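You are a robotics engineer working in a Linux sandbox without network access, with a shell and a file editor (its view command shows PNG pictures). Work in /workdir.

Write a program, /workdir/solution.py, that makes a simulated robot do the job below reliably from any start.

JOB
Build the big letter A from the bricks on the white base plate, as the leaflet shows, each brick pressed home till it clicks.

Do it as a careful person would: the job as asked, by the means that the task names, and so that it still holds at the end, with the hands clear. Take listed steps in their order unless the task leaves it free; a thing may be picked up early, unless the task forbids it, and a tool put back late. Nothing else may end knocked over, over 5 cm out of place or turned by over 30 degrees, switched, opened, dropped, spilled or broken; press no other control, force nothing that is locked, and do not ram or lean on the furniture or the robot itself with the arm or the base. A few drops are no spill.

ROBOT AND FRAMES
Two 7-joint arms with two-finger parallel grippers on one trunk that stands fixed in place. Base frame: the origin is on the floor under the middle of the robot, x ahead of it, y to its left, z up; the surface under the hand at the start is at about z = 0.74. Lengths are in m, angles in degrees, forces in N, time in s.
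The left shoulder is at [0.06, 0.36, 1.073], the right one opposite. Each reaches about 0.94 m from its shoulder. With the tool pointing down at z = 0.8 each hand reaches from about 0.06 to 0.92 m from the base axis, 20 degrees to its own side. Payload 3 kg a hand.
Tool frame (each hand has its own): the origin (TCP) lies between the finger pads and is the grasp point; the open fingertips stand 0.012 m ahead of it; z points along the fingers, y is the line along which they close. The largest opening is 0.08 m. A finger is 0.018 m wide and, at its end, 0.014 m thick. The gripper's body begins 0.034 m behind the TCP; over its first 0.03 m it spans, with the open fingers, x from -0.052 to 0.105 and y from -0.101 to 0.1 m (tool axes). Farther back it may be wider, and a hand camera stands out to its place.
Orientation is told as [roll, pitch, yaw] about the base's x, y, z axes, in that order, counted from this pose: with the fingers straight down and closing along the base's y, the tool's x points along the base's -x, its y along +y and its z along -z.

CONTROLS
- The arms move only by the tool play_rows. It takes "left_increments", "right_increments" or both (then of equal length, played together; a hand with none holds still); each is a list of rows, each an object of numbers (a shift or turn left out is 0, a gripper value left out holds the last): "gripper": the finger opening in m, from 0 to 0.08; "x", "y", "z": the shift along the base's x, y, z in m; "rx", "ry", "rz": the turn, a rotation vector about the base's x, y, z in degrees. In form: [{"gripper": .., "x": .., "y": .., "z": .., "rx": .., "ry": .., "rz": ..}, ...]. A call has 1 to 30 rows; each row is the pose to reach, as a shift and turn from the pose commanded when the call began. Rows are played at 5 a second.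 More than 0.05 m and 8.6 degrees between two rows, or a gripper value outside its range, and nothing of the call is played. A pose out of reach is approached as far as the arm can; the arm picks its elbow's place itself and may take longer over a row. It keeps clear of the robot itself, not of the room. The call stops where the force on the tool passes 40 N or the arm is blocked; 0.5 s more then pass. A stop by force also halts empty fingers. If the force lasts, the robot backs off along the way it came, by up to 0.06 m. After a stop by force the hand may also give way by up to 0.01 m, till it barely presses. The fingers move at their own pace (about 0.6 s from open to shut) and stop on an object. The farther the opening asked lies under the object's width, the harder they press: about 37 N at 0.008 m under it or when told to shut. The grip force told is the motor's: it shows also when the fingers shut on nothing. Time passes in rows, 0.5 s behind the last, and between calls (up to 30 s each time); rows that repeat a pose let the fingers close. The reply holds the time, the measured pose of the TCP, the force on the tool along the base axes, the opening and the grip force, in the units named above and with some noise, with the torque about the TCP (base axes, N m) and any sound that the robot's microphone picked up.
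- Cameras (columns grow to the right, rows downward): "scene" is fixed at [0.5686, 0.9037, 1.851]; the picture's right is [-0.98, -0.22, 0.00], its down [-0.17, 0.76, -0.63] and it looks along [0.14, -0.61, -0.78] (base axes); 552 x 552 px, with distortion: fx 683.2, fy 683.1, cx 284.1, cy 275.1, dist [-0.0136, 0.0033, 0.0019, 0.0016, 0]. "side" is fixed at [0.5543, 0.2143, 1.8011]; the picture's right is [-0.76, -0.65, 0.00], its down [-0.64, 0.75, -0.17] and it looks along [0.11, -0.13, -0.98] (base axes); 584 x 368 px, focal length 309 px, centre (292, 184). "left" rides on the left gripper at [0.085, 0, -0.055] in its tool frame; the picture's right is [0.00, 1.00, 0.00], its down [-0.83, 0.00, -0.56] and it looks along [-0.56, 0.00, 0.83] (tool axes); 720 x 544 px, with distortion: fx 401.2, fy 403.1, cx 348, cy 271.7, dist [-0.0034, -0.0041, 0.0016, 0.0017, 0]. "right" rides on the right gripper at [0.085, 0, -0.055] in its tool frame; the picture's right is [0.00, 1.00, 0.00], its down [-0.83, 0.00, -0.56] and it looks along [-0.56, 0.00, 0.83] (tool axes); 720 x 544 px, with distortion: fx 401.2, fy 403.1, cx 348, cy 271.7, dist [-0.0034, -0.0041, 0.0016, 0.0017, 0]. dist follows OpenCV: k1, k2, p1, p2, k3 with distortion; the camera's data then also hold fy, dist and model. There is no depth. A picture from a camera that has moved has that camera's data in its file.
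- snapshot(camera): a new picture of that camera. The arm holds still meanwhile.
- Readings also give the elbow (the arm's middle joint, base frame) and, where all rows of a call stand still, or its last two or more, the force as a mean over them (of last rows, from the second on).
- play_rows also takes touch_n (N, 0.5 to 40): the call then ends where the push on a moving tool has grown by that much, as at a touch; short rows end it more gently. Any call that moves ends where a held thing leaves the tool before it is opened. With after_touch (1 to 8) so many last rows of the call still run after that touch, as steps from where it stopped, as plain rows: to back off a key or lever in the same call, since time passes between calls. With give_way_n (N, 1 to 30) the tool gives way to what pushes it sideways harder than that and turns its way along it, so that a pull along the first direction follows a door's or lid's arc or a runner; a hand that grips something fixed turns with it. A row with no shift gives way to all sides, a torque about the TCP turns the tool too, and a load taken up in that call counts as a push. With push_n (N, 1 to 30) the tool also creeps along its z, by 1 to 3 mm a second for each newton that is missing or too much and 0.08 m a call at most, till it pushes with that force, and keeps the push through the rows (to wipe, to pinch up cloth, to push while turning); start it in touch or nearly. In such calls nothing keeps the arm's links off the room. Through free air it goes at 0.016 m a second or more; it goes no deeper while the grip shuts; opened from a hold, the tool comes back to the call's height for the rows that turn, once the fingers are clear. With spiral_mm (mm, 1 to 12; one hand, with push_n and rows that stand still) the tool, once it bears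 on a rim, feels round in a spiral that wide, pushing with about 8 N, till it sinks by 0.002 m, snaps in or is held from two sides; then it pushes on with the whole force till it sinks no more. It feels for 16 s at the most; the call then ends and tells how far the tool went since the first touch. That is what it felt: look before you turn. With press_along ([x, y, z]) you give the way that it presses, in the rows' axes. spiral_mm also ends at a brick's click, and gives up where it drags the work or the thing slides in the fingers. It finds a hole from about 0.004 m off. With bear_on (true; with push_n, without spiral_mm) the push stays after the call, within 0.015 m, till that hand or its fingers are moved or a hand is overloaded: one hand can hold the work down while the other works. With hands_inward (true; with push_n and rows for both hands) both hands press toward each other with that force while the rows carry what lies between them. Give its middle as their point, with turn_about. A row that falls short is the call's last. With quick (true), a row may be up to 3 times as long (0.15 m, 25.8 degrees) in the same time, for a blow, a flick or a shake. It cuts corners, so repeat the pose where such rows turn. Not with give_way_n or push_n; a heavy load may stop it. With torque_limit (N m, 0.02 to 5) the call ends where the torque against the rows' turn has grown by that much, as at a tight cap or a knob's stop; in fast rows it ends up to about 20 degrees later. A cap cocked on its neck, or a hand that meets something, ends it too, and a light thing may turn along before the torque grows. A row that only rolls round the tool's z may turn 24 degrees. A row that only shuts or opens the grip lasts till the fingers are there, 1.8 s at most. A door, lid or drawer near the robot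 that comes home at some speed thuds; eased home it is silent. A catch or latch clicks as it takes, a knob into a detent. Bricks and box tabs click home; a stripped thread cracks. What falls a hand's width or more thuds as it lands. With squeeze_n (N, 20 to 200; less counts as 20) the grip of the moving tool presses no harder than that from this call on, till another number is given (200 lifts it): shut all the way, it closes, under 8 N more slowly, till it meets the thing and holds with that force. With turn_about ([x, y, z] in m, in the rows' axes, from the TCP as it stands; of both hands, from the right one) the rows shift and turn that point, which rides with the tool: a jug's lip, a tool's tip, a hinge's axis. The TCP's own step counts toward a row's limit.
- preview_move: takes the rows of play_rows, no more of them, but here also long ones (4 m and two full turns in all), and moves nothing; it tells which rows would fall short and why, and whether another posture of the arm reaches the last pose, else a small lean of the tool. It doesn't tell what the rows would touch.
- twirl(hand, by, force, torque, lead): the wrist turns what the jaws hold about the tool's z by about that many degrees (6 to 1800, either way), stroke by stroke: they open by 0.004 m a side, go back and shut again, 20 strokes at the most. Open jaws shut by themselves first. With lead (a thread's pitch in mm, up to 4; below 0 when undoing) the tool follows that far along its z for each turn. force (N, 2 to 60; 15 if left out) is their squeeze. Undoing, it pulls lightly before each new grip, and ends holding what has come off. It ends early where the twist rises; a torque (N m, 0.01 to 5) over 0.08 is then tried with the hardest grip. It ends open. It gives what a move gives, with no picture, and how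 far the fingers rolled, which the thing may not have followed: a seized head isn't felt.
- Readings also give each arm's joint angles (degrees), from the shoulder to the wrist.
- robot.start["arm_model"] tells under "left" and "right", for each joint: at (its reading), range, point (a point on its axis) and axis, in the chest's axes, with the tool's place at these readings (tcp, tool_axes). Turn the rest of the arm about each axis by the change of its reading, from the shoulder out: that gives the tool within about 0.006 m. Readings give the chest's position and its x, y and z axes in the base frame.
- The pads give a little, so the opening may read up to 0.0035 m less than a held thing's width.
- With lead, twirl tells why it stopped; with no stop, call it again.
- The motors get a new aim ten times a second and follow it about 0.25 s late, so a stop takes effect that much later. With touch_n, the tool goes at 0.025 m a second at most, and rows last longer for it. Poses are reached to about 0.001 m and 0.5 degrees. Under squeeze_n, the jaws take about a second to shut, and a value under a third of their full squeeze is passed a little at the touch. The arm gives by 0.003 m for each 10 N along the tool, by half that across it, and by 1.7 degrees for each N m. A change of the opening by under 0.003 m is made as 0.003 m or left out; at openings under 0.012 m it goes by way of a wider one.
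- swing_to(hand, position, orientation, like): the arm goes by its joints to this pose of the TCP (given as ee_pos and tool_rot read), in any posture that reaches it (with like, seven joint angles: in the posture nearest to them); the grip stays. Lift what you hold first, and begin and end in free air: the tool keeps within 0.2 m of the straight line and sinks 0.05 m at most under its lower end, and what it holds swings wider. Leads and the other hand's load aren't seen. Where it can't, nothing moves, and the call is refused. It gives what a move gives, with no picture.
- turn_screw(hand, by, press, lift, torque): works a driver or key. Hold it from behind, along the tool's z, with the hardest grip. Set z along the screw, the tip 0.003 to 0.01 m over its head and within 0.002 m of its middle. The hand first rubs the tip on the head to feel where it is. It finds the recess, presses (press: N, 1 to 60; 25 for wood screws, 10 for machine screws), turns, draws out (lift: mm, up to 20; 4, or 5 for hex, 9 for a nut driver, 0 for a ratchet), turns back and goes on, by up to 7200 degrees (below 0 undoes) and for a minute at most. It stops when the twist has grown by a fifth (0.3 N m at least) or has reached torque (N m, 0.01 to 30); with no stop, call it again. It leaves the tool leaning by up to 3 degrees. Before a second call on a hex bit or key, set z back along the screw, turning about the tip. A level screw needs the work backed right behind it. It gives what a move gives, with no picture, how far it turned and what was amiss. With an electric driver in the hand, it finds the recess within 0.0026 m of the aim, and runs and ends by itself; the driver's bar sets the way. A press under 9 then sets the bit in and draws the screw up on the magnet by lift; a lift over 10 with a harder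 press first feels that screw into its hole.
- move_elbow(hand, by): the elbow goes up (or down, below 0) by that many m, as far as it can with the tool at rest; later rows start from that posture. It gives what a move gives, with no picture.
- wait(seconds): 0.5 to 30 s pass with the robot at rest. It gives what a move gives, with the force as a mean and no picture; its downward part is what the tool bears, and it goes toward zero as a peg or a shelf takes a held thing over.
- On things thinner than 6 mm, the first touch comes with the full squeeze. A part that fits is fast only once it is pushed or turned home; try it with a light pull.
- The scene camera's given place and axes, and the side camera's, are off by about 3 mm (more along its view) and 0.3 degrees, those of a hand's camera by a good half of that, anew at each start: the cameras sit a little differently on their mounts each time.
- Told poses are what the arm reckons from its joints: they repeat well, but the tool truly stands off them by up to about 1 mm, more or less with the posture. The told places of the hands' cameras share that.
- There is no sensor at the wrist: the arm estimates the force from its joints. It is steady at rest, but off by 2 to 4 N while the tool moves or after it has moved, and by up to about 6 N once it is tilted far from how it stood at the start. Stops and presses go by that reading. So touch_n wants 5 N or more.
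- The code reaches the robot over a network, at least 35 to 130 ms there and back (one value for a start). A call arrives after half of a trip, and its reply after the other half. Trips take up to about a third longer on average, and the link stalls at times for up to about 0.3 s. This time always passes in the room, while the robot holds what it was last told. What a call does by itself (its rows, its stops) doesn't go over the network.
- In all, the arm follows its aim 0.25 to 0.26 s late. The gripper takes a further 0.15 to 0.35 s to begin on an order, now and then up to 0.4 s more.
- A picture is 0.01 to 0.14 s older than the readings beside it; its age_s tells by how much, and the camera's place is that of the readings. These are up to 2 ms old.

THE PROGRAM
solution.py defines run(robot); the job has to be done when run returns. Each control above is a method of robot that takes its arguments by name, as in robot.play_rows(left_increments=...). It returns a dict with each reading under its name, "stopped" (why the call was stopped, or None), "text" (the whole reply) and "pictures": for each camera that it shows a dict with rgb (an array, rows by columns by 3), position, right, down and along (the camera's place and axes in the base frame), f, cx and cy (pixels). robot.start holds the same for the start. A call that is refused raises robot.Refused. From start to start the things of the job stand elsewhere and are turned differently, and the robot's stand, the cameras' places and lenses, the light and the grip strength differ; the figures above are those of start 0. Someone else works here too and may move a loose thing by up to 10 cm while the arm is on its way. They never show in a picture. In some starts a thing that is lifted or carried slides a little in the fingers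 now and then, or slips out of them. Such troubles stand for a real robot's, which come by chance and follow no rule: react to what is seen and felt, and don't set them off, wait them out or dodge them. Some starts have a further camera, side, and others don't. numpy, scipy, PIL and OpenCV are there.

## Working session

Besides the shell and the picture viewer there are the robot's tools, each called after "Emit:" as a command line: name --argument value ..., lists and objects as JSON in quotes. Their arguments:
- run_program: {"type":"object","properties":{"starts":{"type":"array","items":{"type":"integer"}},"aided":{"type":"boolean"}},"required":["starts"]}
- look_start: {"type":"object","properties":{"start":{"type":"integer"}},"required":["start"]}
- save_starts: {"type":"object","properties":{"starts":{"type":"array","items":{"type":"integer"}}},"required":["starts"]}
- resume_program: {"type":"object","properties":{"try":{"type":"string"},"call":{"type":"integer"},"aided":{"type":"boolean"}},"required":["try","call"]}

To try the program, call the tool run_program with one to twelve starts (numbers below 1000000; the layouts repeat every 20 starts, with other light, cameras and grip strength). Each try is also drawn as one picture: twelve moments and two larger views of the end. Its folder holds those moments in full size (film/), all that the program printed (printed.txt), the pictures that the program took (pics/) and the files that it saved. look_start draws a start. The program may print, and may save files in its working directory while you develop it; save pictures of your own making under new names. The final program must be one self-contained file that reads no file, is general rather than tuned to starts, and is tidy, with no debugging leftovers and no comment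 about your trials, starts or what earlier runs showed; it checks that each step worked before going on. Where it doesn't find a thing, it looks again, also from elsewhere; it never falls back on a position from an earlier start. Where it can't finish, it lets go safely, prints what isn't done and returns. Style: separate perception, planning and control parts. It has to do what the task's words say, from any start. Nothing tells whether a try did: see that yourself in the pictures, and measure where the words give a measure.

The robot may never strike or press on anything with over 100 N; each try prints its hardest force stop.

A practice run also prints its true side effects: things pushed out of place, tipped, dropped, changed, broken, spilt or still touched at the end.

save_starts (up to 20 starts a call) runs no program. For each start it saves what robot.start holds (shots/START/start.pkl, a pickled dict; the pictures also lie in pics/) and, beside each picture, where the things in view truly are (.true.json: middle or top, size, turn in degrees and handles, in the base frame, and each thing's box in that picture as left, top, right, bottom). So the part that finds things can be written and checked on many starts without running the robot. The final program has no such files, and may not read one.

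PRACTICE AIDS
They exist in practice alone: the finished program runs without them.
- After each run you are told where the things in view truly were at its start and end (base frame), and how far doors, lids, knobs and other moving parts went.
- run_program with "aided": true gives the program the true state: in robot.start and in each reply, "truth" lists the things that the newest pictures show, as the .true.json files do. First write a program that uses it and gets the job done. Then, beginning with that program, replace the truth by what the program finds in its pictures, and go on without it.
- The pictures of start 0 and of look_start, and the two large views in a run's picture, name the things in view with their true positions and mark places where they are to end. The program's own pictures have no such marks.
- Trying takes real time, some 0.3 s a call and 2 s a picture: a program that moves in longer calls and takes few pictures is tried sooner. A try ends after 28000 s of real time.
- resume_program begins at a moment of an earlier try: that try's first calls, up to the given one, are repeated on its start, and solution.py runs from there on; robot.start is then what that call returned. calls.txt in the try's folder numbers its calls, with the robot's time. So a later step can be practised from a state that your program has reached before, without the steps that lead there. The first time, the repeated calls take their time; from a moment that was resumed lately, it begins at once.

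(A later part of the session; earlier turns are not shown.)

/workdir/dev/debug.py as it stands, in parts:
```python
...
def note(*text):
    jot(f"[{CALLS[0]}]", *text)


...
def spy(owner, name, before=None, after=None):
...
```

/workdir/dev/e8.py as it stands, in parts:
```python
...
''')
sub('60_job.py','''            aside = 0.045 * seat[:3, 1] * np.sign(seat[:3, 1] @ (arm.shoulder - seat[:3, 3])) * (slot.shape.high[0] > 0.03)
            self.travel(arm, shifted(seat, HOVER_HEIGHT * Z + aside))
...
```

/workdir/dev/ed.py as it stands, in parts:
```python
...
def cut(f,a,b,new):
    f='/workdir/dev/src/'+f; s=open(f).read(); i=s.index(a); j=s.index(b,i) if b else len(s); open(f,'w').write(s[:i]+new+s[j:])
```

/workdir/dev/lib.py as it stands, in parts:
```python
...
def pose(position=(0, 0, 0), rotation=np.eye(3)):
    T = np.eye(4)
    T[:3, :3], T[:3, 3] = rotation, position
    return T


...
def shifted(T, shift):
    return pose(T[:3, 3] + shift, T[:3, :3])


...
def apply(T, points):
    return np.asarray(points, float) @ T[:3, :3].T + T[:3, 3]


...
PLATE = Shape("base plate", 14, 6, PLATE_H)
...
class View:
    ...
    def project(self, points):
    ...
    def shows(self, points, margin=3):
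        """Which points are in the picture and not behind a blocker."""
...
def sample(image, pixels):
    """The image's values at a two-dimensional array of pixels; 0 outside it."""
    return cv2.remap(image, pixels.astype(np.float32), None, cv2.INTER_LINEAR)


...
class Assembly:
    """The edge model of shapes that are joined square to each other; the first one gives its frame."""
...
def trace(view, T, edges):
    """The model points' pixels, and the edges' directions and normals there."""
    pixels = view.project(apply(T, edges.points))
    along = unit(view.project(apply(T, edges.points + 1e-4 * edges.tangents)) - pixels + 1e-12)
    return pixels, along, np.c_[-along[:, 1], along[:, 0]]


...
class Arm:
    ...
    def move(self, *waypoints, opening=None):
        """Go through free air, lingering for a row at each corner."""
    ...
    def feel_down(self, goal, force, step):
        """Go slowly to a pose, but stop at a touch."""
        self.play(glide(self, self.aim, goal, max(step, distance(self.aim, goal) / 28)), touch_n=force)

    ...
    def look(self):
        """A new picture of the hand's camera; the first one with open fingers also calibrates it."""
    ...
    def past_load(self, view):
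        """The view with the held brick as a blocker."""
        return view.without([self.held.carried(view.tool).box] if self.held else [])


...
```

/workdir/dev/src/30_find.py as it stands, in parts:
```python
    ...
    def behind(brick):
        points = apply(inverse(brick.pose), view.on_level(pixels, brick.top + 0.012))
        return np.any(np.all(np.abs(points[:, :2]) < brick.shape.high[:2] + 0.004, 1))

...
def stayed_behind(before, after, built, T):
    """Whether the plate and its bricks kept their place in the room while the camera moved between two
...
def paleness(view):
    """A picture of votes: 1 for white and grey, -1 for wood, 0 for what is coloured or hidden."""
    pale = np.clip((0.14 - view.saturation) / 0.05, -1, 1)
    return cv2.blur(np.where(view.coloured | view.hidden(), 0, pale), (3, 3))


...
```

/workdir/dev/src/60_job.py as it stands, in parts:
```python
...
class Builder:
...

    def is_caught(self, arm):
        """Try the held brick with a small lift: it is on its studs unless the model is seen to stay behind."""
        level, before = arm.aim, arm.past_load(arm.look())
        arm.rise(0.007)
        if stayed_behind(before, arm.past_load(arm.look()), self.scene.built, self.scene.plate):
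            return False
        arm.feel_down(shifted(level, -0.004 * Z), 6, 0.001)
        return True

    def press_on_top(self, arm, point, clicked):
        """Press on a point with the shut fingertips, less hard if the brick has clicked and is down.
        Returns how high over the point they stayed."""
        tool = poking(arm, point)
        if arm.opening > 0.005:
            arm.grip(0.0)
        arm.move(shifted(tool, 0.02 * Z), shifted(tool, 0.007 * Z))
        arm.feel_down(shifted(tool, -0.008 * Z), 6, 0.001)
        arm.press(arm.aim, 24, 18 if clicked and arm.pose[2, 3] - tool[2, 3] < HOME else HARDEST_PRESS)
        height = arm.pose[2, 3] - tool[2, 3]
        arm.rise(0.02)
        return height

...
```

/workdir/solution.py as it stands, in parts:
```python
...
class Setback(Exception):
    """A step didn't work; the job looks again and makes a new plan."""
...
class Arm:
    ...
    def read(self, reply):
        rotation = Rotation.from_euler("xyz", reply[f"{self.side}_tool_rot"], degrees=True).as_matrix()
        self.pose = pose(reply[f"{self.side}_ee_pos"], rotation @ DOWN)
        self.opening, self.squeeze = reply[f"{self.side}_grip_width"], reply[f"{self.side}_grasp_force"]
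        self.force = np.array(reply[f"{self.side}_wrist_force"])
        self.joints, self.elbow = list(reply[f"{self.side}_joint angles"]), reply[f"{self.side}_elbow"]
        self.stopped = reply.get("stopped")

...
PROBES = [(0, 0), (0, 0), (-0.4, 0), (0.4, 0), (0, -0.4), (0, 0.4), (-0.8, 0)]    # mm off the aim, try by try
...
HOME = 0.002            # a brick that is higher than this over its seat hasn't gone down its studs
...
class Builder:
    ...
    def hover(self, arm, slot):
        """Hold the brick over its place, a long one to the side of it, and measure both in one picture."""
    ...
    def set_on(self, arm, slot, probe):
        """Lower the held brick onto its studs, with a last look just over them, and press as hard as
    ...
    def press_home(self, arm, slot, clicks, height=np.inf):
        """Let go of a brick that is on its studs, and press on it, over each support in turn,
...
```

```bash
cd /workdir; cat dev/src/30_find.py
```

```text
# ============================================================ perception: finding things

TUMBLED_GRADE = 0.22    # the least grade of fit for a brick that may have fallen over


def mount_of(view):
    """A hand camera's true pose in the tool's frame, from the look of the open pads; None if that is unclear."""
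    shifts = grid(np.arange(-7, 7.1), np.arange(-6, 6.1), np.arange(-6, 6.1, 1.5)) / 1000
    guess = best_guess(view, Pads(), view.tool, [shifted(view.tool, view.pose[:3, :3] @ s) for s in shifts], 3)
    fit = refine(view, Pads(), guess, [0.005] * 3 + [0.1] * 3, (4, 3, 3, 2, 2))
    return inverse(fit.pose) @ view.pose if fit.share() > 0.7 else None


def white_of(view):
    """The colour that the bright, nearly grey things (trays, plate, leaflet) have in a picture."""
    rgb = view.rgb[::3, ::3].reshape(-1, 3)
    rgb = rgb[(rgb.max(1) < 250) & (rgb.min(1) > 0.75 * np.median(rgb))]
    red, blue = np.log(rgb[:, 0] / rgb[:, 1]), np.log(rgb[:, 2] / rgb[:, 1])
    grey = rgb[(np.abs(red - 0.025) < 0.11) & (np.abs(blue + 0.05) < 0.11)]
    return np.median(grey / grey[:, 1:2], 0) if len(grey) > 300 else np.ones(3)


def upright(shape):
    return headings(shape, [-Z])


def fallen(shape):
    return headings(shape, shape.bases[1:])


def leaning(shape):
    """Rotations of a brick that lies partly on something."""
    near = [swing(Z, base) @ turn(Z, way) @ turn(X, angle) @ Z
            for base in shape.bases for angle, step in ((14, 90), (30, 45)) for way in range(0, 360, step)]
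    return headings(shape, near, 1.5)


def headings(shape, bases, coarse=1.0):
    """Rotations that lay a shape on one of these faces, all round, in steps that move its end by 4 mm."""
    count = int(2 * np.pi * np.linalg.norm(shape.high[:2]) / 0.004 / coarse)
    yaws = Rotation.from_euler("z", np.arange(count) * 2 * np.pi / count).as_matrix()
    return [R for base in bases
            for R in yaws[:count // len(shape.turns) if abs(base[2]) == 1 else count] @ swing(base, -Z)]


def silhouette_guesses(view, votes, blob, floor, shape, rotations, count):
    """The poses on a floor at which a shape's outline covers the most votes about a blob, with their scores."""
    cell, level = 0.0016, floor + 0.012
    extent = view.on_level(np.argwhere(blob)[::7, ::-1], level)[:, :2]
    low, high = extent.min(0) - 0.035, extent.max(0) + 0.035
    blurred = cv2.GaussianBlur(votes, (0, 0), 0.4 * cell / view.pixel_size(np.r_[extent[0], level]))
    patch = sample(blurred, view.project(raster(low, high, cell, level)))
    pixel, scored = np.argwhere(blob).mean(0)[::-1], []
    for R in rotations:
        height = apply(shape.resting(R, floor * Z), shape.centre)[2]
        T = shape.resting(R, np.r_[view.on_level(pixel, height)[:2], floor])
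        outline = (view.through(apply(T, shape.hull), level)[:, :2] - low) / cell
        corner = outline.min(0)
        template = np.zeros(np.ceil(outline.max(0) - corner + 1).astype(int)[::-1], np.float32)
        if np.all(np.less(template.shape, patch.shape)):
            cv2.fillConvexPoly(template, cv2.convexHull(np.round(8 * (outline - corner)).astype(np.int32)), 1, shift=3)
            _, score, _, at = cv2.minMaxLoc(cv2.matchTemplate(patch, template, cv2.TM_CCORR))
            nearness = (view.eye[2] - height) / (view.eye[2] - level)
            scored.append((score, shifted(T, np.r_[at - corner, 0] * cell * nearness)))
    guesses = []
    for score, T in sorted(scored, key=lambda entry: -entry[0]):
        if len(guesses) < count and score > 0 and all(angle_between(T, other) > 14 for _, other in guesses):
            guesses.append((score, T))
    return guesses


def colour_share(view, brick):
    """How much of what a picture shows at a brick's place has its colour."""
    points = apply(brick.pose, brick.shape.inside)
    columns, rows = np.round(view.project(points[view.shows(points)])).astype(int).T
    return view.masks[brick.kind.colour][rows, columns].mean() if len(rows) > 20 else 0.0


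def fit_brick(view, kind, T, lean=3.0, least_in_view=0.4):
    """Fit a brick near the pose T. Returns it with a grade up to 0.75; above 0 the picture shows it there."""
    model, length = Assembly(kind.shape), kind.shape.high[0]
    shifts = grid(np.arange(-0.3, 0.301, 0.0015 / length) * length, (-0.0015, 0, 0.0015), [0])
    guesses = [shifted(T, shift) for shift in shifts @ T[:3, :3].T * (1, 1, 0)]
    T = best_guess(view, model, T, guesses, max(1.5, 0.001 / view.pixel_size(T[:3, 3])))
    reach = np.clip(0.003 / view.pixel_size(T[:3, 3]), 4, 9)
    fit = refine(view, model, T, (0.01, 0.01, 0.004, lean, lean, 10), (reach, reach, 0.7 * reach, 3, 2, 2))
    brick = Brick(kind, fit.pose)
    in_view = view.shows(brick.hull).mean()
    body, holes = fit.share(fit.edges.kinds != HOLE), fit.share(fit.edges.kinds == HOLE, unseen=0.6)
    if in_view < least_in_view or holes < 0.3 or not TABLE_Z - 0.008 < brick.foot < Brick(kind, T).foot + 0.035:
        return brick, -1.0
    return brick, body + 0.5 * holes + colour_share(view, brick) - 1.75 - 0.3 * (1 - in_view)


def explain_blob(view, votes, blob, floors, kinds, tumbled):
    """The brick that fits a patch of colour best, or None. Only tumbled bricks may lie other than upright;
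    as they have so many poses, they must fit better, cover the patch, and rest on a floor."""
    best, best_grade = None, TUMBLED_GRADE * tumbled
    for attitudes, count, lean in ((upright, 4, 3.0), (fallen, 30, 6.0), (leaning, 30, 12.0))[:3 if tumbled else 1]:
        for floor in floors:
            guesses = [(score, kind, T) for kind in kinds for score, T in
                       silhouette_guesses(view, votes, blob, floor, kind.shape, attitudes(kind.shape), count)]
            least = 0.6 * max([score for score, _, _ in guesses], default=0)
            for score, kind, T in guesses:
                brick, grade = fit_brick(view, kind, T, lean, 0.65) if score >= least else (None, 0)
                if tumbled and grade > best_grade:
                    grade -= 0.6 * np.mean(~view.silhouette([brick.hull], 3)[blob])
                    grade -= max(abs(brick.foot - floor) - 0.008, 0) / 0.03
                if grade > best_grade:
                    best, best_grade = brick, grade
        if best_grade > (0.55 if attitudes is upright else 0.45):
            break
    return best


def floors_behind(view, blob, bricks):
    """The heights of what a blob's brick may lie on: the table, and the uppermost bricks right behind it."""
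    pixels = np.argwhere(blob)[::23, ::-1]

    def behind(brick):
        points = apply(inverse(brick.pose), view.on_level(pixels, brick.top + 0.012))
        return np.any(np.all(np.abs(points[:, :2]) < brick.shape.high[:2] + 0.004, 1))

    tops = {round(brick.top, 2): brick.top for brick in bricks if brick.top < view.eye[2] - 0.05 and behind(brick)}
    return [TABLE_Z + 0.004] + sorted(tops.values())[-3:]


def is_new(brick, known, apart=0.015):
    return all(np.linalg.norm(brick.middle - other.middle) > apart for other in known)


def find_bricks(view, known, kinds=KINDS, tumbled=False):
    """The loose bricks of these kinds that a picture shows whole, besides the known ones."""
    unclear = view.coloured | view.hidden()
    found = []
    for colour in dict.fromkeys(kind.colour for kind in kinds):
        untried = np.ones_like(unclear)
        while True:
            same = [brick.hull for brick in known + found if brick.kind.colour == colour]
            mask = view.masks[colour] & ~view.silhouette(same, 3)
            blob = largest_blob(view, mask & untried)
            if blob is None:
                break
            votes = np.where(mask, 1.0, np.where(unclear, -0.2, -1.0)).astype(np.float32)
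            floors = floors_behind(view, blob, known if tumbled else [])
            brick = explain_blob(view, votes, blob, floors, [kind for kind in kinds if kind.colour == colour], tumbled)
            if brick and is_new(brick, known + found):
                found.append(brick)
            else:
                untried &= ~blob
    return found


def largest_blob(view, mask):
    """The largest patch of a mask that is big and thick enough for a brick and not cut off, or None."""
    _, labels, stats, middles = cv2.connectedComponentsWithStats(
        cv2.morphologyEx(mask.astype(np.uint8), cv2.MORPH_OPEN, np.ones((5, 5), np.uint8)))
    for i in 1 + np.argsort(-stats[1:, cv2.CC_STAT_AREA]):
        spot = view.on_level(middles[i], TABLE_Z)
        area = stats[i, cv2.CC_STAT_AREA] * view.pixel_size(spot) ** 2
        whole = np.all(stats[i, :2] > 0) and np.all(stats[i, :2] + stats[i, 2:4] < view.size)
        if whole and unit(spot - view.eye)[2] < -0.4 and 0.0003 < area < 0.03:
            return labels == i
    return None


def fit_build(view, built, T, span=0.006, climb=0):
    """Fit the plate and the bricks on it, from a pose that is off by `span` at most; None if they aren't there.
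    The studs look alike, so it may climb so many studs farther, as long as fewer edges are amiss there."""
    model, slack = Assembly(PLATE, built), (0.01, 0.01, 0.003, 0.5, 0.5, 5)
    step = 3 * view.pixel_size(T[:3, 3])
    shifts = np.arange(-span, span + step / 2, step)
    nearest = apply(inverse(T), view.on_level(view.c, TABLE_Z)).clip(PLATE.low, PLATE.high)
    guesses = [nudged(T, change, nearest) for change in grid(shifts, shifts, [0], [0], [0], np.arange(-3, 3.1))]
    fit = refine(view, model, best_guess(view, model, T, guesses, 2), slack)
    for _ in range(climb if fit.share() > 0.4 else 0):
        rival = max((refine(view, model, fit.pose @ pose(PITCH * way), slack, (3, 2, 2)) for way in (X, -X, Y, -Y)),
                    key=Fit.share)
        if rival.share() < fit.share() + 0.02:
            break
        fit = rival
    plate, outline = fit.edges.parts == 0, fit.edges.kinds == OUTLINE
    good = fit.share() > 0.55 and fit.share(~plate, 1.0) > 0.4 and fit.share(plate & outline, 1.0) > 0.3
    return fit if good and fit.hit.sum() > 120 else None


def stayed_behind(before, after, built, T):
    """Whether the plate and its bricks kept their place in the room while the camera moved between two
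    pictures, rather than their place in the picture. False also if that is unclear."""
    edges = Assembly(PLATE, built).edges(before, T)
    pixels, _, normals = trace(before, T, edges)
    points = apply(T, edges.points)
    steps = np.arange(-4, 4.1)[:, None] * normals[:, None]
    if after.shows(points).sum() < 20:
        return False

    def across(view, at):
        profiles = sample(np.log(view.rgb + 15), at[:, None] + steps)
        return profiles - profiles.mean(1, keepdims=True)

    carried, stayed = (np.abs(across(before, pixels) - across(after, at)).mean((1, 2))[after.shows(points)]
                       for at in (pixels, after.project(points)))
    return stayed.mean() < 1.4 * carried.mean()


def paleness(view):
    """A picture of votes: 1 for white and grey, -1 for wood, 0 for what is coloured or hidden."""
    pale = np.clip((0.14 - view.saturation) / 0.05, -1, 1)
    return cv2.blur(np.where(view.coloured | view.hidden(), 0, pale), (3, 3))


def pale_rectangles(view, size, yaws):
    """Poses on the table at which a pale rectangle (half its length and width, its height) stands out
    from the wood around it, the best first."""
    cell, ring_width = 0.003, 0.012
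    points = raster((0.2, -0.65), (1.05, 0.65), cell, TABLE_Z + size[2])
    votes = sample(paleness(view), view.project(points))
    count = int((np.linalg.norm(size[:2]) + 2 * ring_width) / cell)
    offsets = np.stack(np.meshgrid(*[np.arange(-count, count + 1) * cell] * 2), -1)
    scores = []
    for yaw in yaws:
        outside = (np.abs(offsets @ turn(Z, yaw)[:2, :2]) - size[:2]).max(-1)
        inner, ring = (outside < 0) & (outside > -0.05), (outside >= 0) & (outside < ring_width)
        scores.append(cv2.filter2D(votes, -1, (inner / inner.sum() - ring / ring.sum()).astype(np.float32)))
    best, yaw_at = np.max(scores, 0), yaws[np.argmax(scores, 0)]
    while best.max() > 0:
        at = np.unravel_index(best.argmax(), best.shape)
        yield flat_pose(*points[at][:2], TABLE_Z, yaw_at[at])
        best[np.linalg.norm(points - points[at], axis=-1) < size[1]] = 0


def find_build(view, built, last=None):
    """Look for the plate with the bricks on it where it last was, and all over a picture; None if it isn't there."""
    fits = [] if last is None else [fit_build(view, built, last, climb=6)]
    for guess in itertools.islice(pale_rectangles(view, PLATE.high, np.arange(0, 180, 3)), 5):
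        if any(fit and fit.share() > 0.88 for fit in fits):
            break
        fits += [fit_build(view, built, guess @ half, 0.008, climb=6) for half in PLATE.turns]
    return max((fit for fit in fits if fit and fit.share() > 0.75), key=Fit.share, default=None)


def find_trays(view):
    """The poses of the trays whose rim a picture shows nearly all round."""
    guesses = itertools.islice(pale_rectangles(view, TRAY, np.arange(-44, 45, 2)), 2)
    slack = (0.01, 0.01, 0.002, 0.2, 0.2, 3)
    fits = [refine(view, Border(TRAY), guess, slack, (6, 5, 4, 3, 2, 2)) for guess in guesses]
    return [fit.pose for fit in fits if fit.share() > 0.85 and fit.hit.sum() > 90]


def find_leaflet(view, plate):
    """The pose of the leaflet behind the plate, if a picture shows its lower edge and one of its sides; else None."""
    model, votes = Border(LEAFLET), paleness(view)
    outwards = 0.01 * np.cross(model.tangents, Z)
    feet = raster(plate[:2, 3] + (0.08, -0.2), plate[:2, 3] + (0.36, 0.2), 0.008, TABLE_Z).reshape(-1, 1, 3)
    stands = [flat_pose(0, 0, 0, yaw) @ LEAFLET_STAND for yaw in range(-36, 37, 2)]
    inside, outside = (np.array([sample(votes, view.project(feet + apply(stand, points[::2]))) for stand in stands])
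                       for points in (model.points - outwards, model.points + outwards))
    scores = np.sum(np.minimum(inside, -outside) + 0.3 * (inside - outside), -1)
    stand, foot = np.unravel_index(scores.argmax(), scores.shape)
    guess = shifted(stands[stand], feet[foot, 0])
    fit = refine(view, model, guess, (0.01, 0.01, 0.001, 0.5, 0.5, 3), (12, 9, 6, 4, 3, 2))
    lower_edge = fit.edges.parts == 1
    sides = fit.hit[~lower_edge]
    return fit.pose if fit.share(lower_edge) > 0.8 and sides.sum() >= max(8, 0.6 * len(sides)) else None


def fit_held(view, held):
    """The held brick in the tool's frame as the picture shows it, from where it should be; None if unclear.
    Between the pads it can slide along them and swivel about the closing line; of the poses that fit
    about equally well, the one that has changed least is taken."""
    model, expected = Assembly(held.shape), view.tool @ held.pose
    x, y, z = view.tool[:3, :3].T
    grip = apply(inverse(held.pose), np.zeros(3))

    def slid(span, step, swivel, give):
        T, shifts = nudged(expected, np.r_[0, 0, 0, swivel * y], grip), np.arange(-span, span + 1e-6, step)
        T = best_guess(view, model, T, [shifted(T, a * x + b * z) for a, b in grid(shifts, shifts)], 4)
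        return refine(view, model, T, [0.003] * 3 + [give] * 3, (6, 4, 3, 2, 2, 2))

    def choice(fits):
        fit = next(fit for fit in fits if fit.share() >= max(map(Fit.share, fits)) - 0.06)
        good = fit.share() > 0.55 and fit.share() + fit.share(fit.edges.kinds == HOLE, 1.0) > 1.1
        return Brick(held.kind, inverse(view.tool) @ fit.pose) if good else None

    near = [slid(0.003, 0.001, 0, give) for give in (0.1, 2)]
    return choice(near) or choice([slid(0.014, 0.002, swivel, 2) for swivel in sorted(range(-45, 46, 3), key=abs)])


class Scene:
    """What is known of the table: the plate's pose, the bricks built on it (in its frame), the loose ones,
    the trays and the leaflet."""

    def __init__(self):
        self.plate, self.built, self.loose, self.trays, self.leaflet = None, [], [], [], None
        self.certain = False    # the plate was last seen as a whole
        self.felt = []          # boxes where the fingers met something that no picture explains
        self.tumbled = set()    # the kinds of which a brick may lie other than upright

    def structure(self):
        return [brick.carried(self.plate) for brick in self.built]

    def leaflet_boxes(self):
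        return [] if self.leaflet is None else [Box(self.leaflet, -LEAFLET - 0.005, LEAFLET + 0.005)]

    def obstacles(self, besides=None):
        boxes = [brick.box for brick in self.structure() + self.loose if brick is not besides] + self.felt
        boxes += [box for tray in self.trays for box in rim_boxes(tray)] + self.leaflet_boxes()
        return boxes + ([] if self.plate is None else [PLATE.box(self.plate)])

    def on_model(self, brick):
        """Whether a loose brick lies on the plate or the bricks on it, or right beside them."""
        return gap(brick.box, [PLATE.box(self.plate)] + [other.box for other in self.structure()]) < 0.01

    def floor_at(self, point):
        inside = any(np.all(np.abs(apply(inverse(tray), point))[:2] < TRAY[:2]) for tray in self.trays)
        return TABLE_Z + TRAY_FLOOR * inside

    def surplus(self, kind):
        """How many more bricks of a kind are known than the letter has."""
        known, needed = ([brick.kind for brick in bricks].count(kind) for bricks in (self.built + self.loose, LETTER))
        return known - needed

    def missing(self):
        return [kind for kind in KINDS if self.surplus(kind) < 0]

    def see_trays(self, view):
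        for seen in find_trays(view):
            tray = flat_pose(seen[0, 3], seen[1, 3], TABLE_Z, heading(seen[:, 0]))
            self.trays = [other for other in self.trays if distance(tray, other) > TRAY[0]] + [tray]

    def see_leaflet(self, view):
        if self.leaflet is None and self.plate is not None:
            pale_things = [Box(tray, -TRAY, TRAY) for tray in self.trays] + [PLATE.box(self.plate)]
            self.leaflet = find_leaflet(view.without(pale_things), self.plate)

    def see_bricks(self, view):
        """Follow the known bricks in a picture, forget those that are gone, and look for the missing ones."""
        view = view.without([brick.box for brick in self.structure()] + self.leaflet_boxes())
        fresh, unseen, doubtful = [], [], []
        for brick in self.loose:
            part = view.without(other.box for other in self.loose if other is not brick)
            sight = brick.middle - view.eye
            if part.shows(brick.hull).mean() < 0.5 or (unit(sight)[2] > -0.45 and np.linalg.norm(sight) > 0.2):
                unseen.append(brick)
                continue
            fitted, grade = fit_brick(part, brick.kind, brick.pose)
            if grade > TUMBLED_GRADE * (brick.kind in self.tumbled):
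                fresh.append(fitted)
            elif colour_share(part, brick) > 0.4:
                doubtful.append(brick)
        self.loose = fresh + unseen
        for kind in self.missing():
            if kind in self.tumbled:
                known = self.structure() + fresh + unseen
                fresh += find_bricks(view, known, [kind], tumbled=True) or self.on_next_seat(view, kind, known)
        fresh += find_bricks(view, self.structure() + fresh + unseen)
        self.loose = fresh + unseen + [brick for brick in doubtful if is_new(brick, fresh, 0.025)]
        for brick in self.loose[::-1]:
            if self.surplus(brick.kind) > 0:
                self.loose.remove(brick)

    def on_next_seat(self, view, kind, known):
        """As a list, a brick that has fallen onto its own place, where it may not stand out by its colour."""
        slot = LETTER[min(len(self.built), len(LETTER) - 1)]
        if slot.kind != kind:
            return []
        brick, grade = fit_brick(view, kind, shifted(self.plate @ slot.pose, 0.003 * Z))
        return [brick] if grade > 1.6 * TUMBLED_GRADE and is_new(brick, known) else []

    def find_build(self, view):
        """Look for the plate with its bricks in a picture from afar; says whether it was seen."""
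        fit = find_build(view.without(brick.box for brick in self.loose), self.built, self.plate)
        if fit:
            self.plate, self.certain = fit.pose, True
        return fit

    def follow_build(self, view):
        """Measure the plate's pose in a close picture. As that shows only a part of it, whose studs could be
        taken for others, the fit is None unless the plate lies much as it did."""
        view = view.without(brick.box for brick in self.loose)
        fit = fit_build(view, self.built, self.plate, climb=not self.certain)
        least_share, most_shift = (0.7, 0.006) if self.certain else (0.8, 0.003)
        if not fit or fit.share() < least_share:
            return None
        if np.any(np.abs(change_between(self.plate, fit.pose)) > [most_shift] * 3 + [2] * 3):
            return None
        self.plate, self.certain = fit.pose, False
        return fit

    def shows_newest(self, view, fit):
        """Whether a picture, with the plate's fit in it, shows the brick that was built in last at its place."""
        *others, newest = self.structure()
        view = view.without(brick.box for brick in others)
        return bool(fit) and fit.share(fit.edges.parts == len(self.built)) > 0.5 and colour_share(view, newest) > 0.4
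```

```bash
cd /workdir; cat dev/src/00_head.py dev/src/50_arm.py; cat dev/util.py; cat dev/build.sh; cat dev/debug.py
```

```text
"""Build the big letter A of the leaflet from bricks on the white base plate.

Parts: geometry and models, perception, planning, control, and the job that joins them.
Lengths are in metres, angles in degrees; a pose is a 4 x 4 matrix in the base frame.
"""
import bisect
import contextlib
import copy
import functools
import heapq
import itertools
from collections import namedtuple

import cv2
import numpy as np
from scipy.spatial import ConvexHull
from scipy.spatial.transform import Rotation


# ============================================================ control

JOINT_STIFFNESS = 3000                  # N m for each radian, at the shoulder, the elbow and the wrist
GIVE_ACROSS, GIVE_ALONG = 0.00015, 0.0003   # m for each N, of the tool itself
HARDEST_PRESS = 36
PARKED_POSTURE = [-35, -10, 0, 135, 0, 55, 0]


class Setback(Exception):
    """A step didn't work; the job looks again and makes a new plan."""


class HeldUp(Setback):
    """An arm met something, or fell short, on a way that was taken to be free."""


class Arm:
    """One arm with its gripper and camera."""

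    def __init__(self, robot, side):
        self.robot, self.side = robot, side
        self.outward = 1 if side == "left" else -1
        model = robot.start["arm_model"][side]
        self.shoulder = np.add(robot.start["chest position"], np.array(model["point"][0]) @ robot.start["chest axes"])
        self.middle_roll = self.outward * np.mean(model["range"][-1])   # the arms mirror each other
        self.mount = self.white = None
        self.held = None        # the brick in the fingers, in the tool's frame
        self.clicks = 0
        self.read(robot.start)
        self.aim = self.pose    # the commanded pose, from which rows count

    def read(self, reply):
        rotation = Rotation.from_euler("xyz", reply[f"{self.side}_tool_rot"], degrees=True).as_matrix()
        self.pose = pose(reply[f"{self.side}_ee_pos"], rotation @ DOWN)
        self.opening, self.squeeze = reply[f"{self.side}_grip_width"], reply[f"{self.side}_grasp_force"]
        self.force = np.array(reply[f"{self.side}_wrist_force"])
        self.joints, self.elbow = list(reply[f"{self.side}_joint angles"]), reply[f"{self.side}_elbow"]
        self.stopped = reply.get("stopped")

    def call(self, control, **arguments):
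        """Use one of the robot's controls, and count the clicks heard meanwhile."""
        try:
            reply = getattr(self.robot, control)(**arguments)
        except self.robot.Refused as refusal:
            raise Setback(f"{control} was refused: {refusal}") from refusal
        self.clicks += "click" in str(reply.get("heard"))
        return reply

    def rows(self, poses, opening=None):
        grip = {} if opening is None else {"gripper": float(opening)}
        rows, last = [], np.zeros(3)
        for T in poses:
            change = change_between(self.aim, T)
            if np.linalg.norm(change[3:] - last) > 180:     # a turn goes on past half a revolution
                change[3:] -= 360 * unit(change[3:])
            last = change[3:]
            rows.append(dict(zip(("x", "y", "z", "rx", "ry", "rz"), change.tolist()), **grip))
        return {f"{self.side}_increments": rows}

    def play(self, poses, opening=None, **options):
        """Play one call's rows, and notice if the held brick has left the fingers."""
        self.read(self.call("play_rows", **self.rows(poses, opening), **options))
        self.aim = self.pose if self.stopped else poses[-1]
        if self.held and self.opening < 0.012:
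            raise Setback(f"the {self.held.name} slipped out of the fingers")

    def move(self, *waypoints, opening=None):
        """Go through free air, lingering for a row at each corner."""
        poses = []
        for start, goal in zip((self.aim,) + waypoints, waypoints):
            poses += poses[-1:] + glide(self, start, goal)
        while poses:
            count = len(poses) if len(poses) <= 30 else min(30, len(poses) - 4)
            self.play(poses[:count], opening)
            short = distance(self.pose, self.aim)
            if short > 0.003 and np.linalg.norm(self.force) > 10:   # it leans on something: ease off
                self.play(glide(self, self.aim, self.pose))
                raise HeldUp(f"the {self.side} hand met something")
            self.aim = blend(self.aim, self.pose, 1.0 if short > 0.003 else 0.2)
            if self.stopped or short > 0.008:
                raise HeldUp(f"the {self.side} arm was held up: {self.stopped or 'it fell short'}")
            poses = poses[count:]
            if poses:
                poses = glide(self, self.aim, poses[0]) + poses[1:]

    def is_wound(self):
        """Whether the shoulder's joints have wandered against each other, towards their ends."""
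        return abs(self.joints[2]) > 45

    def swing_to(self, goal, posture):
        orientation = Rotation.from_matrix(goal[:3, :3] @ DOWN).as_euler("xyz", degrees=True)
        self.read(self.call("swing_to", hand=self.side, position=goal[:3, 3].tolist(),
                            orientation=orientation.tolist(), like=posture))
        self.aim = self.pose

    def can_move(self, *waypoints):
        poses = [T for start, goal in zip((self.aim,) + waypoints, waypoints) for T in glide(self, start, goal)]
        picked = np.unique(np.linspace(0, len(poses) - 1, 30).round().astype(int))
        try:
            preview = self.call("preview_move", **self.rows([poses[i] for i in picked]))
        except Setback:
            return False
        return f"{self.side} hand would fall short" not in preview

    def rise(self, height):
        self.move(shifted(self.aim, height * Z))

    def feel_down(self, goal, force, step):
        """Go slowly to a pose, but stop at a touch."""
        self.play(glide(self, self.aim, goal, max(step, distance(self.aim, goal) / 28)), touch_n=force)

    def give(self):
        """How far the tool is shifted and turned by each newton with which the work pushes it up."""
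        tip, along = self.pose[:3, 3], self.pose[:3, 2]
        levers = tip - np.array([self.shoulder, self.elbow, tip - WRIST_BEHIND * along])
        turns = np.cross(levers, Z) / JOINT_STIFFNESS
        shift = np.cross(turns, levers).sum(0) + GIVE_ACROSS * Z + (GIVE_ALONG - GIVE_ACROSS) * along[2] * along
        return np.r_[shift, np.degrees(turns.sum(0))]

    def press(self, touch, force, most):
        """From the pose at which the tool touches, push down with that force, then ever harder till there is
        a click, and ease off again. The aim leans against the arm's give, so that the push is straight."""
        clicks, give = self.clicks, self.give()
        sunk, poses = 0.0, glide(self, self.aim, touch, 0.001)
        for _ in range(7):
            force = min(force, most)
            goal = shifted(nudged(touch, -force * give, np.zeros(3)), -sunk * Z)
            poses += glide(self, (poses or [self.aim])[-1], goal, 0.0016)
            self.play(poses + poses[-1:])
            if self.clicks > clicks or self.stopped or self.force[2] > most - 2:
                break
            sunk, force, poses = sunk + (force - self.force[2]) * give[2], force + 6, []
        rest = shifted(self.pose, 0.0002 * Z)
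        self.play([blend(self.aim, rest, 0.6), rest])

    def grip(self, opening):
        self.play([self.aim], opening)
        if self.stopped:    # that halts the fingers, too
            self.play([self.aim], opening)

    def release(self, opening):
        self.held = None
        self.grip(opening)

    def look(self):
        """A new picture of the hand's camera; the first one with open fingers also calibrates it."""
        picture = self.call("snapshot", camera=self.side)["pictures"][self.side]
        if self.white is None:
            self.white = white_of(View(picture))
        if self.mount is None and self.opening > WIDE_OPEN - 0.0002:
            self.mount = mount_of(View(picture))
        view = View(picture, CAMERA_MOUNT if self.mount is None else self.mount, self.white)
        fingers = finger_boxes(view.tool, self.opening)
        return view.without(Box(T, low - 0.0015, high + 0.0015) for T, low, high in fingers)

    def past_load(self, view):
        """The view with the held brick as a blocker."""
        return view.without([self.held.carried(view.tool).box] if self.held else [])
import sys,json,pickle,glob,os
sys.path.insert(0,'/workdir/dev')
from lib import *
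np.set_printoptions(precision=2,suppress=True,linewidth=200)
def loadpic(path):
    p=json.load(open(path.replace('.png','.json'))); p['rgb']=cv2.imread(path)[:,:,::-1].copy(); return p
def shape_of(name):
    return PLATE if 'plate' in name else SLOPE if 'sloped' in name else SHORT if 'three' in name else MIDDLE if 'six' in name else LONG
def truth_pose(t):
    return flat_pose(t['centre'][0],t['centre'][1],t['foot_top_z'][0],t['yaw'])
def draw(view,fits,f=2,crop=None):
    im=cv2.resize(np.clip(view.rgb[:,:,::-1],0,255).astype(np.uint8),None,fx=f,fy=f,interpolation=cv2.INTER_CUBIC)
    for fit in fits:
        uv=(view.project(apply(fit.pose,fit.edges.points))+0.5)*f-0.5
        for p,h in zip(uv,fit.hit): cv2.circle(im,tuple(np.round(p*16).astype(int)),16,(0,255,0) if h else (255,0,255),-1,cv2.LINE_AA,4)
    if crop: im=im[crop[1]*f:crop[3]*f,crop[0]*f:crop[2]*f]
    return im
def show(T): return np.r_[T[:3,3]*1000,Rotation.from_matrix(T[:3,:3]).as_euler('xyz',degrees=True)]
def tile(ims,n,w=None):
    if w: ims=[cv2.resize(i,(w,int(w*i.shape[0]/i.shape[1])),interpolation=cv2.INTER_AREA) for i in ims]
    H=max(i.shape[0] for i in ims);W=max(i.shape[1] for i in ims)
    ims=[cv2.copyMakeBorder(i,0,H-i.shape[0],0,W-i.shape[1],0) for i in ims]
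    while len(ims)%n: ims.append(ims[0]*0)
    return np.vstack([np.hstack(ims[i:i+n]) for i in range(0,len(ims),n)])
def kind_of(name): return Kind(name.split()[0],shape_of(name))
def mkview(pic,w=0.08,cal=None):
    if cal is None:
        v=View(pic); o=mount_of(v); cal=(o if o is not None else CAMERA_MOUNT,white_of(v))
    v=View(pic,*cal); v.blockers=[Box(T,l-.002,h+.002) for T,l,h in finger_boxes(v.tool,w)]
    return v
def drawb(view,bricks,f=1):
    im=cv2.resize(np.clip(view.rgb[:,:,::-1],0,255).astype(np.uint8),None,fx=f,fy=f,interpolation=cv2.INTER_CUBIC)
    for b in bricks:
        e=Assembly(b.shape).edges(view,b.pose)
        for p in (view.project(apply(b.pose,e.points))+0.5)*f-0.5: cv2.circle(im,tuple(np.round(p*16).astype(int)),12,(0,255,0),-1,cv2.LINE_AA,4)
    return im
def looks(run):
    """(entry, view, scene, held) for each picture that a run took."""
    L=pickle.load(open(f'/workdir/runs/{run}/looks.pkl','rb'))
    P=sorted((f for f in glob.glob(f'/workdir/runs/{run}/pics/*.png') if not os.path.basename(f).startswith('000_')),key=lambda f:int(os.path.basename(f).split('_')[0]))
    assert len(L)==len(P),(len(L),len(P))
    for i,(e,f) in enumerate(zip(L,P)):
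        e['file']=f; e['i']=i
        later=[x for x in L[i:] if x['side']==e['side']]
        e['mount']=next((x['mount'] for x in later if x['mount'] is not None),CAMERA_MOUNT)
        e['white']=next((x['white'] for x in later if x['white'] is not None),np.ones(3))
    return L
def state(e):
    v=View(loadpic(e['file']),e['mount'],e['white'])
    v=v.without(Box(T,l-.0015,h+.0015) for T,l,h in finger_boxes(v.tool,e['opening']))
    sc=Scene(); sc.plate=e['plate']; sc.built=LETTER[:e['built']]; sc.trays=e['trays']; sc.leaflet=e.get('leaflet'); sc.loose=[Brick(KINDS[k],T) for k,T in e['loose']]; sc.tumbled={KINDS[k] for k in e['tumbled']}
    held=e['held'] and Brick(KINDS[e['held'][0]],e['held'][1])
    return v,sc,held
def heldfit(v,held):
    h=fit_held(v,held) or held
    return h,refine(v,Assembly(h.shape),v.tool@h.pose,[.003]*3+[2]*3,(2,2))
#!/bin/bash
# build.sh: the final file -> solution.py ; build.sh debug: with notes
cat /workdir/dev/src/[0-9]*.py > /workdir/dev/final.py
cat /workdir/dev/final.py /workdir/dev/debug.py > /workdir/dev/lib.py
cp /workdir/dev/$([ "$1" = debug ] && echo lib || echo final).py /workdir/solution.py


# ---- practice only: notes by wrapping
import os, sys, pickle
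LOOKS, CALLS, LAST = [], [0], {}
ON_ROBOT = os.path.exists("solution.py") and not os.path.exists("dev")


def jot(*things, name="notes"):
    print(*things, file=open(name + ".txt", "a")) if ON_ROBOT else print(*things)


def note(*text):
    jot(f"[{CALLS[0]}]", *text)


def describe(plan):
    leave = plan.goal @ plan.grasp.hold
    lean = lambda T: np.degrees(np.arccos(min(-T[2, 2], 1)))
    return (f"{plan.brick.name}: {plan.arm.side} {'BUILD' if plan.final else 'LAY'} cost {plan.cost:.1f} open {plan.opening:.3f} hold {np.round(plan.grasp.hold[:3, 3] * 1000)} "
            f"from {np.round(plan.pick[:3, 3], 3)} tilt {lean(plan.pick):.0f} to {np.round(leave[:3, 3], 3)} tilt {lean(leave):.0f}" + ("" if plan.final else f" up {np.round(plan.goal[2, :3], 1)}"))


def spy(owner, name, before=None, after=None):
    inner = owner[name] if isinstance(owner, dict) else getattr(owner, name)

    def outer(*a, **k):
        memo = before and before(*a, **k)
        result = inner(*a, **k)
        after and after(result, memo, *a, **k)
        return result
    owner.__setitem__(name, outer) if isinstance(owner, dict) else setattr(owner, name, outer)


def callers():
    f, names = sys._getframe(1), []
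    while f:
        names.append(f.f_code.co_name)
        f = f.f_back
    return [n for n in names if n not in ("outer", "<lambda>", "<genexpr>")]


def remember(result, memo, arm):
    scene = BUILDER.scene
    LOOKS.append(dict(side=arm.side, by=callers()[1], mount=arm.mount, white=arm.white, opening=arm.opening, call=CALLS[0],
                      held=arm.held and (KINDS.index(arm.held.kind), arm.held.pose), plate=scene.plate, built=len(scene.built), trays=scene.trays, leaflet=scene.leaflet,
                      loose=[(KINDS.index(b.kind), b.pose) for b in scene.loose], tumbled=[KINDS.index(k) for k in scene.tumbled]))
    pickle.dump(LOOKS, open("looks.pkl", "wb"))
    if callers()[1] == "views":
        note(f"    view {arm.side} {np.round(arm.pose[:3, 3], 2)} for {callers()[2:5]} missing {[k.colour + k.shape.name for k in scene.missing()]}")


def after_call(reply, memo, arm, control, **k):
    if reply.get("heard"): note(f"    heard {reply['heard']} in {callers()[1:4]}")
    if control == "preview_move" and "short" in reply["text"]: note("    " + reply["text"][:170].replace("\n", " "))
    if reply.get("stopped") and ("touch_n" not in k or "limit" in reply["stopped"]): note("    STOP", callers()[1:4], reply["stopped"][:100])
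    if control == "swing_to": note("    swung from", arm.joints)


def after_play(result, memo, arm, poses, *a, **k):
    by = callers()[1]
    if by == "press":
        jot("    %-8s" % callers()[2][:8], np.round((arm.pose - LAST["touch"])[:3, 3] * 1000, 1), arm.force, "stop" * bool(arm.stopped))
    if by == "move" and distance(arm.pose, arm.aim) > 0.003:
        note(f"    short {distance(arm.pose, arm.aim) * 1000:.1f} {angle_between(arm.pose, arm.aim):.1f} {arm.side} {arm.joints} {callers()[2:5]}")


def after_held(result, old, b, arm, view):
    slid = np.linalg.norm(old.hull - arm.held.hull, axis=1).max()
    if slid > 0.0015:
        note(f"    SLID {slid * 1000:.1f} {np.round(1000 * (arm.held.middle - old.middle), 1)} {np.round(rotvec(arm.held.pose[:3, :3] @ old.pose[:3, :3].T), 1)}")


def plate_note(tag):
    return lambda fit, old, sc, *a: note(f"    {tag} {fit and round(fit.share(), 2)} {fit and fit.hit.sum()} {fit and old is not None and np.round((fit.pose - old)[:3, 3] * 1000, 1)}")


def install():
    spy(Arm, "look", after=remember)
    spy(Arm, "call", after=after_call)
    spy(Arm, "play", after=after_play)
    spy(Arm, "press", before=lambda arm, touch, *a: LAST.update(touch=touch))
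    spy(Builder, "pick", before=lambda b, plan: note(describe(plan)))
    spy(Builder, "measure_held", before=lambda b, arm, view: arm.held, after=after_held)
    spy(Builder, "set_on", after=lambda h, m, b, arm, slot, probe: note(f"    set_on {probe} height {h * 1000:.1f} squeeze {arm.squeeze}"))
    spy(Builder, "press_on_top", after=lambda h, *a: note(f"    top height {h * 1000:.1f}"))
    spy(Builder, "is_caught", after=lambda r, *a: note("    CAUGHT" if r else "    MISSED/FREE"))
    spy(Builder, "close_in", after=lambda r, m, b, plan, first: r or note("    NOT THERE", first, describe(plan)))
    spy(Builder, "search", before=lambda b, kind, *a: note("    search", kind.colour, kind.shape.name, callers()[:2]),
        after=lambda r, m, b, kind, *a: note("    found", [(np.round(x.middle, 3), np.round(x.pose[2, :3], 2)) for x in b.scene.loose if x.kind == kind]))
    spy(Scene, "find_build", before=lambda sc, v: sc.plate, after=plate_note("find_build"))
    spy(Scene, "follow_build", before=lambda sc, v: sc.plate, after=plate_note("follow"))
    spy(Scene, "shows_newest", after=lambda r, *a: r or note("    NEWEST NOT SHOWN"))
    spy(globals(), "find_leaflet", after=lambda r, *a: note("    leaflet", r is not None and np.round((r @ inverse(LEAFLET_STAND))[:2, 3], 3)))
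    Setback.__init__ = lambda self, text: (Exception.__init__(self, text), note("SETBACK", text))[0]


class Counted:
    def __init__(self, robot):
        self.robot = robot

    def __getattr__(self, name):
        if name in ("play_rows", "snapshot", "preview_move", "swing_to", "wait", "move_elbow"):
            CALLS[0] += 1
        return getattr(self.robot, name)


if ON_ROBOT:
    install()


def run(robot):
    global BUILDER
    BUILDER = Builder(Counted(robot))
    BUILDER.build()
```

```bash
cd /workdir/dev; export OMP_NUM_THREADS=1 OPENBLAS_NUM_THREADS=1; time python t35.py '02[6-9]*' '03*' 2>&1 | tail -50; grep -n "" /workdir/runs/033_start94/notes.txt | sed -n '/\[25[0-9]\]/,/\[33[0-9]\]/p' | cut -c1-200 | head -60
```

```text
Counter({-0.0: 38, 1.0: 14, 1.05: 8, 0.95: 7, 0.9: 5, 1.1: 3, -0.05: 2, 0.1: 2, 0.8: 2, 1.4: 2, 0.2: 1, 0.3: 1, 1.3: 1})
[ 0.1   7.5   8.43 16.5 ] 026 41 135 2x3 0.165 None
[ 0.1  13.31 14.83 24.77] 026 45 198 2x3 0.248 None
[ 0.2   6.03  7.17 13.61] 032 90 221 2x10 CAUGHT 5.1
[ 0.3   7.6  11.58 19.3 ] 027 65 59 2x3 0.193 None
[ 0.8   6.28 11.82  7.2 ] 028 64 297 2x10 MISSED/FREE 4.4
[0.8  6.75 9.96 8.51] 033 92 228 2x10 MISSED/FREE 4.6
[ 0.9   6.54 18.76  8.09] 026 41 225 2x3 0.081 None
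[ 0.9   4.17 11.91  4.97] 027 65 474 2x6 0.050 None
[ 0.9   5.1  13.26  9.43] 028 66 127 2x3 MISSED/FREE None
[ 0.9   4.73 11.96  5.42] 033 92 218 2x10 MISSED/FREE 4.1
[ 0.9   6.45 23.29  9.08] 033 97 231 2x3 MISSED/FREE 3.8
[ 1.3  11.33 15.88 13.77] 027 65 152 2x3 0.138 None
[ 1.4  11.41 22.36 14.42] 026 45 379 2x10 0.144 None
[ 1.4  10.41 11.24 10.76] 033 94 267 2x10 MISSED/FREE 3.2
117:[253] yellow 2x10 brick: left BUILD cost 0.6 open 0.056 hold [ 0.  0. 18.] from [0.764 0.385 0.763] tilt 0 to [0.769 0.067 0.842] tilt 0
118:[259]     follow 0.86 373 [-0.7 -0.2 -0.5]
119:    set_on   [ 0.2 -0.   0.1] [-1.8  1.7 26.3] 
120:    set_on   [ 0.2 -0.  -0. ] [-2.5  1.  28.3] 
121:    set_on   [ 0.2 -0.  -0.1] [-4.2  2.1 33.2] 
122:    set_on   [ 0.1  0.1 -0.1] [-0.1  0.   0.6] 
123:[266]     set_on (0, 0) height 3.2 squeeze 37.1
124:[269]     MISSED/FREE
125:[271]     follow None None None
126:[274]     view left [0.7  0.07 1.04] for ['survey', 'find_plate', 'hover'] missing ['yellow2x10']
127:[274]     find_build None None None
128:[277]     view left [0.7  0.15 1.04] for ['survey', 'find_plate', 'hover'] missing ['yellow2x10']
129:[277]     find_build 0.91 449 [-32.6 -29.9  -0.9]
130:[280]     follow 0.77 352 [-0.7 -0.4  0.3]
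131:    set_on   [ 0.4 -0.6 -0.1] [-3.2  0.8 29.7] 
132:    set_on   [ 0.4 -0.6 -0.2] [-4.6  1.1 29.6] 
133:    set_on   [ 0.4 -0.7 -0.4] [-4.6  1.6 32.5] 
134:    set_on   [ 0.4 -0.8 -0.4] [-0.2 -1.   0.9] 
135:[287]     set_on (0, 0) height 2.9 squeeze 36.9
136:[291]     CAUGHT
137:    press_on [ 0.  -0.1 -0.1] [ 0.3  0.9 19.7] 
138:    press_on [ 0.5 -0.4 -2. ] [ 2.4  0.1 23.3] 
139:    press_on [ 0.4 -0.5 -2.1] [-2.7  2.6 34.8] 
140:    press_on [ 0.2 -0.5 -2. ] [2.2 0.  0. ] 
141:[301]     top height 0.9
142:    press_on [-0.5  0.4 -2.7] [-2.6  1.1 17.8] 
143:    press_on [-0.6  0.4 -3. ] [-5.   3.4 28.7] 
144:    press_on [-0.6  0.4 -3. ] [-6.2  2.8 35.2] 
145:    press_on [-0.6  0.4 -3. ] [-0.7  2.   2.1] 
146:[308]     top height 0.5
147:[311]     heard click in ['play', 'press', 'press_on_top']
148:    press_on [ 0.4 -0.3 -0.5] [-0.7  1.4 19.9] 
149:    press_on [ 0.5 -0.1 -0.4] [0.9 0.9 1.3] 
150:[313]     top height 0.7
151:[314]     follow 0.88 617 [ 1.5 -1.4  0.2]
152:[323] blue 2x3 brick: right BUILD cost 4.0 open 0.072 hold [ 0.  0. 19.] from [ 0.723 -0.284  0.764] tilt 10 to [0.769 0.012 0.862] tilt 10
153:[328]     follow 0.95 1692 [-0.3  0.   0.1]
154:    set_on   [ 0.3 -0.2  0.1] [-1.  -1.9 18.5] 
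155:[333]     heard click in ['play', 'press', 'set_on']
real	0m7.984s
user	0m7.814s
sys	0m0.241s
```

```bash
cd /workdir/dev; cp -r src src_033; cat ed.py; python - <<'EOF'
from ed import *
cut('30_find.py','def stayed_behind(','def paleness(','''def followed_share(before, after, built, T):
    """How far the plate and its bricks went along with the camera between two pictures: 0 if they kept
    their place in the room, 1 if they kept their place in the picture, or can't be seen."""
    edges = Assembly(PLATE, built).edges(before, T)
    pixels, _, normals = trace(before, T, edges)
    points = apply(T, edges.points)
    shown, unmoved = after.shows(points), after.project(points)
    if shown.sum() < 20:
        return 1.0

    def across(view, at):
        profiles = sample(np.log(view.rgb + 15), at[shown, None] + np.arange(-4, 4.1)[:, None] * normals[shown, None])
        return profiles - profiles.mean(1, keepdims=True)

    def misfit(share):
        return np.abs(across(before, pixels) - across(after, unmoved + share * (pixels - unmoved))).mean()

    return min(np.arange(-0.4, 1.21, 0.05), key=misfit)


''')
cut('60_job.py','    def is_caught(','    def press_on_top(','''    def is_caught(self, arm):
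        """Try the held brick with a small lift and a step aside: it is on its studs unless the model is seen
        to stay behind. If it is, it is set down again."""
        level, before = arm.aim, arm.past_load(arm.look())
        lifted = shifted(level, 0.007 * Z)
        arm.move(lifted, lifted @ pose(0.004 * Y))
        if abs(followed_share(before, arm.past_load(arm.look()), self.scene.built, self.scene.plate)) < 0.23:
            return False
        arm.move(lifted)
        arm.feel_down(shifted(level, -0.004 * Z), 6, 0.001)
        return True

''')
EOF
grep -n "def followed_share" -A22 src/30_find.py; grep -n "def is_caught" -A14 src/60_job.py; cat mkdrop.sh
```

```text
def sub(f,a,b,n=1):
    f='/workdir/dev/src/'+f; s=open(f).read(); assert s.count(a)>=1,(f,a); open(f,'w').write(s.replace(a,b) if n==0 else s.replace(a,b,n))
def cut(f,a,b,new):
    f='/workdir/dev/src/'+f; s=open(f).read(); i=s.index(a); j=s.index(b,i) if b else len(s); open(f,'w').write(s[:i]+new+s[j:])
188:def followed_share(before, after, built, T):
189-    """How far the plate and its bricks went along with the camera between two pictures: 0 if they kept
190-    their place in the room, 1 if they kept their place in the picture, or can't be seen."""
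191-    edges = Assembly(PLATE, built).edges(before, T)
192-    pixels, _, normals = trace(before, T, edges)
193-    points = apply(T, edges.points)
194-    shown, unmoved = after.shows(points), after.project(points)
195-    if shown.sum() < 20:
196-        return 1.0
197-
198-    def across(view, at):
199-        profiles = sample(np.log(view.rgb + 15), at[shown, None] + np.arange(-4, 4.1)[:, None] * normals[shown, None])
200-        return profiles - profiles.mean(1, keepdims=True)
201-
202-    def misfit(share):
203-        return np.abs(across(before, pixels) - across(after, unmoved + share * (pixels - unmoved))).mean()
204-
205-    return min(np.arange(-0.4, 1.21, 0.05), key=misfit)
206-
207-
208-def paleness(view):
209-    """A picture of votes: 1 for white and grey, -1 for wood, 0 for what is coloured or hidden."""
210-    pale = np.clip((0.14 - view.saturation) / 0.05, -1, 1)
260:    def is_caught(self, arm):
261-        """Try the held brick with a small lift and a step aside: it is on its studs unless the model is seen
262-        to stay behind. If it is, it is set down again."""
263-        level, before = arm.aim, arm.past_load(arm.look())
264-        lifted = shifted(level, 0.007 * Z)
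265-        arm.move(lifted, lifted @ pose(0.004 * Y))
266-        if abs(followed_share(before, arm.past_load(arm.look()), self.scene.built, self.scene.plate)) < 0.23:
267-            return False
268-        arm.move(lifted)
269-        arm.feel_down(shifted(level, -0.004 * Z), 6, 0.001)
270-        return True
271-
272-    def press_on_top(self, arm, point, clicked):
273-        """Press on a point with the shut fingertips, less hard if the brick has clicked and is down.
274-        Returns how high over the point they stayed."""
#!/bin/bash
# mkdrop.sh SEED "slots"
bash /workdir/dev/build.sh debug
(echo; echo "SEED, SLOTS, MOVES = $1, $2, ${3:-()}"; cat /workdir/dev/drops.py) >> /workdir/solution.py
```

```bash
cd /workdir/dev; python - <<'EOF'
s=open('debug.py').read()
s=s.replace('''    spy(globals(), "find_leaflet"''','''    spy(globals(), "followed_share", after=lambda r, *a: note(f"    share {r:.2f}"))
    spy(globals(), "find_leaflet"''')
open('debug.py','w').write(s)
EOF
cat > lifts.py <<'EOF'

# ---- practice only: aim off on purpose to try the lift test
RNG = np.random.default_rng(5)
def build_in(self, arm, slot):
    way = RNG.uniform(0, 2 * np.pi)
    first = tuple(np.round(RNG.uniform(0.8, 1.6) * np.array([np.cos(way), np.sin(way)]), 1))
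    for probe in [first] + PROBES:
        self.hover(arm, slot)
        clicks = arm.clicks
        height = self.set_on(arm, slot, probe)
        if self.is_caught(arm) or (height < HOME and arm.clicks > clicks):
            return self.press_home(arm, slot, clicks, height)
    raise Setback(f"the {slot.name} doesn't find its studs")
Builder.build_in = build_in
EOF
bash build.sh debug; cat lifts.py >> ../solution.py
```

```text
(no output)
```

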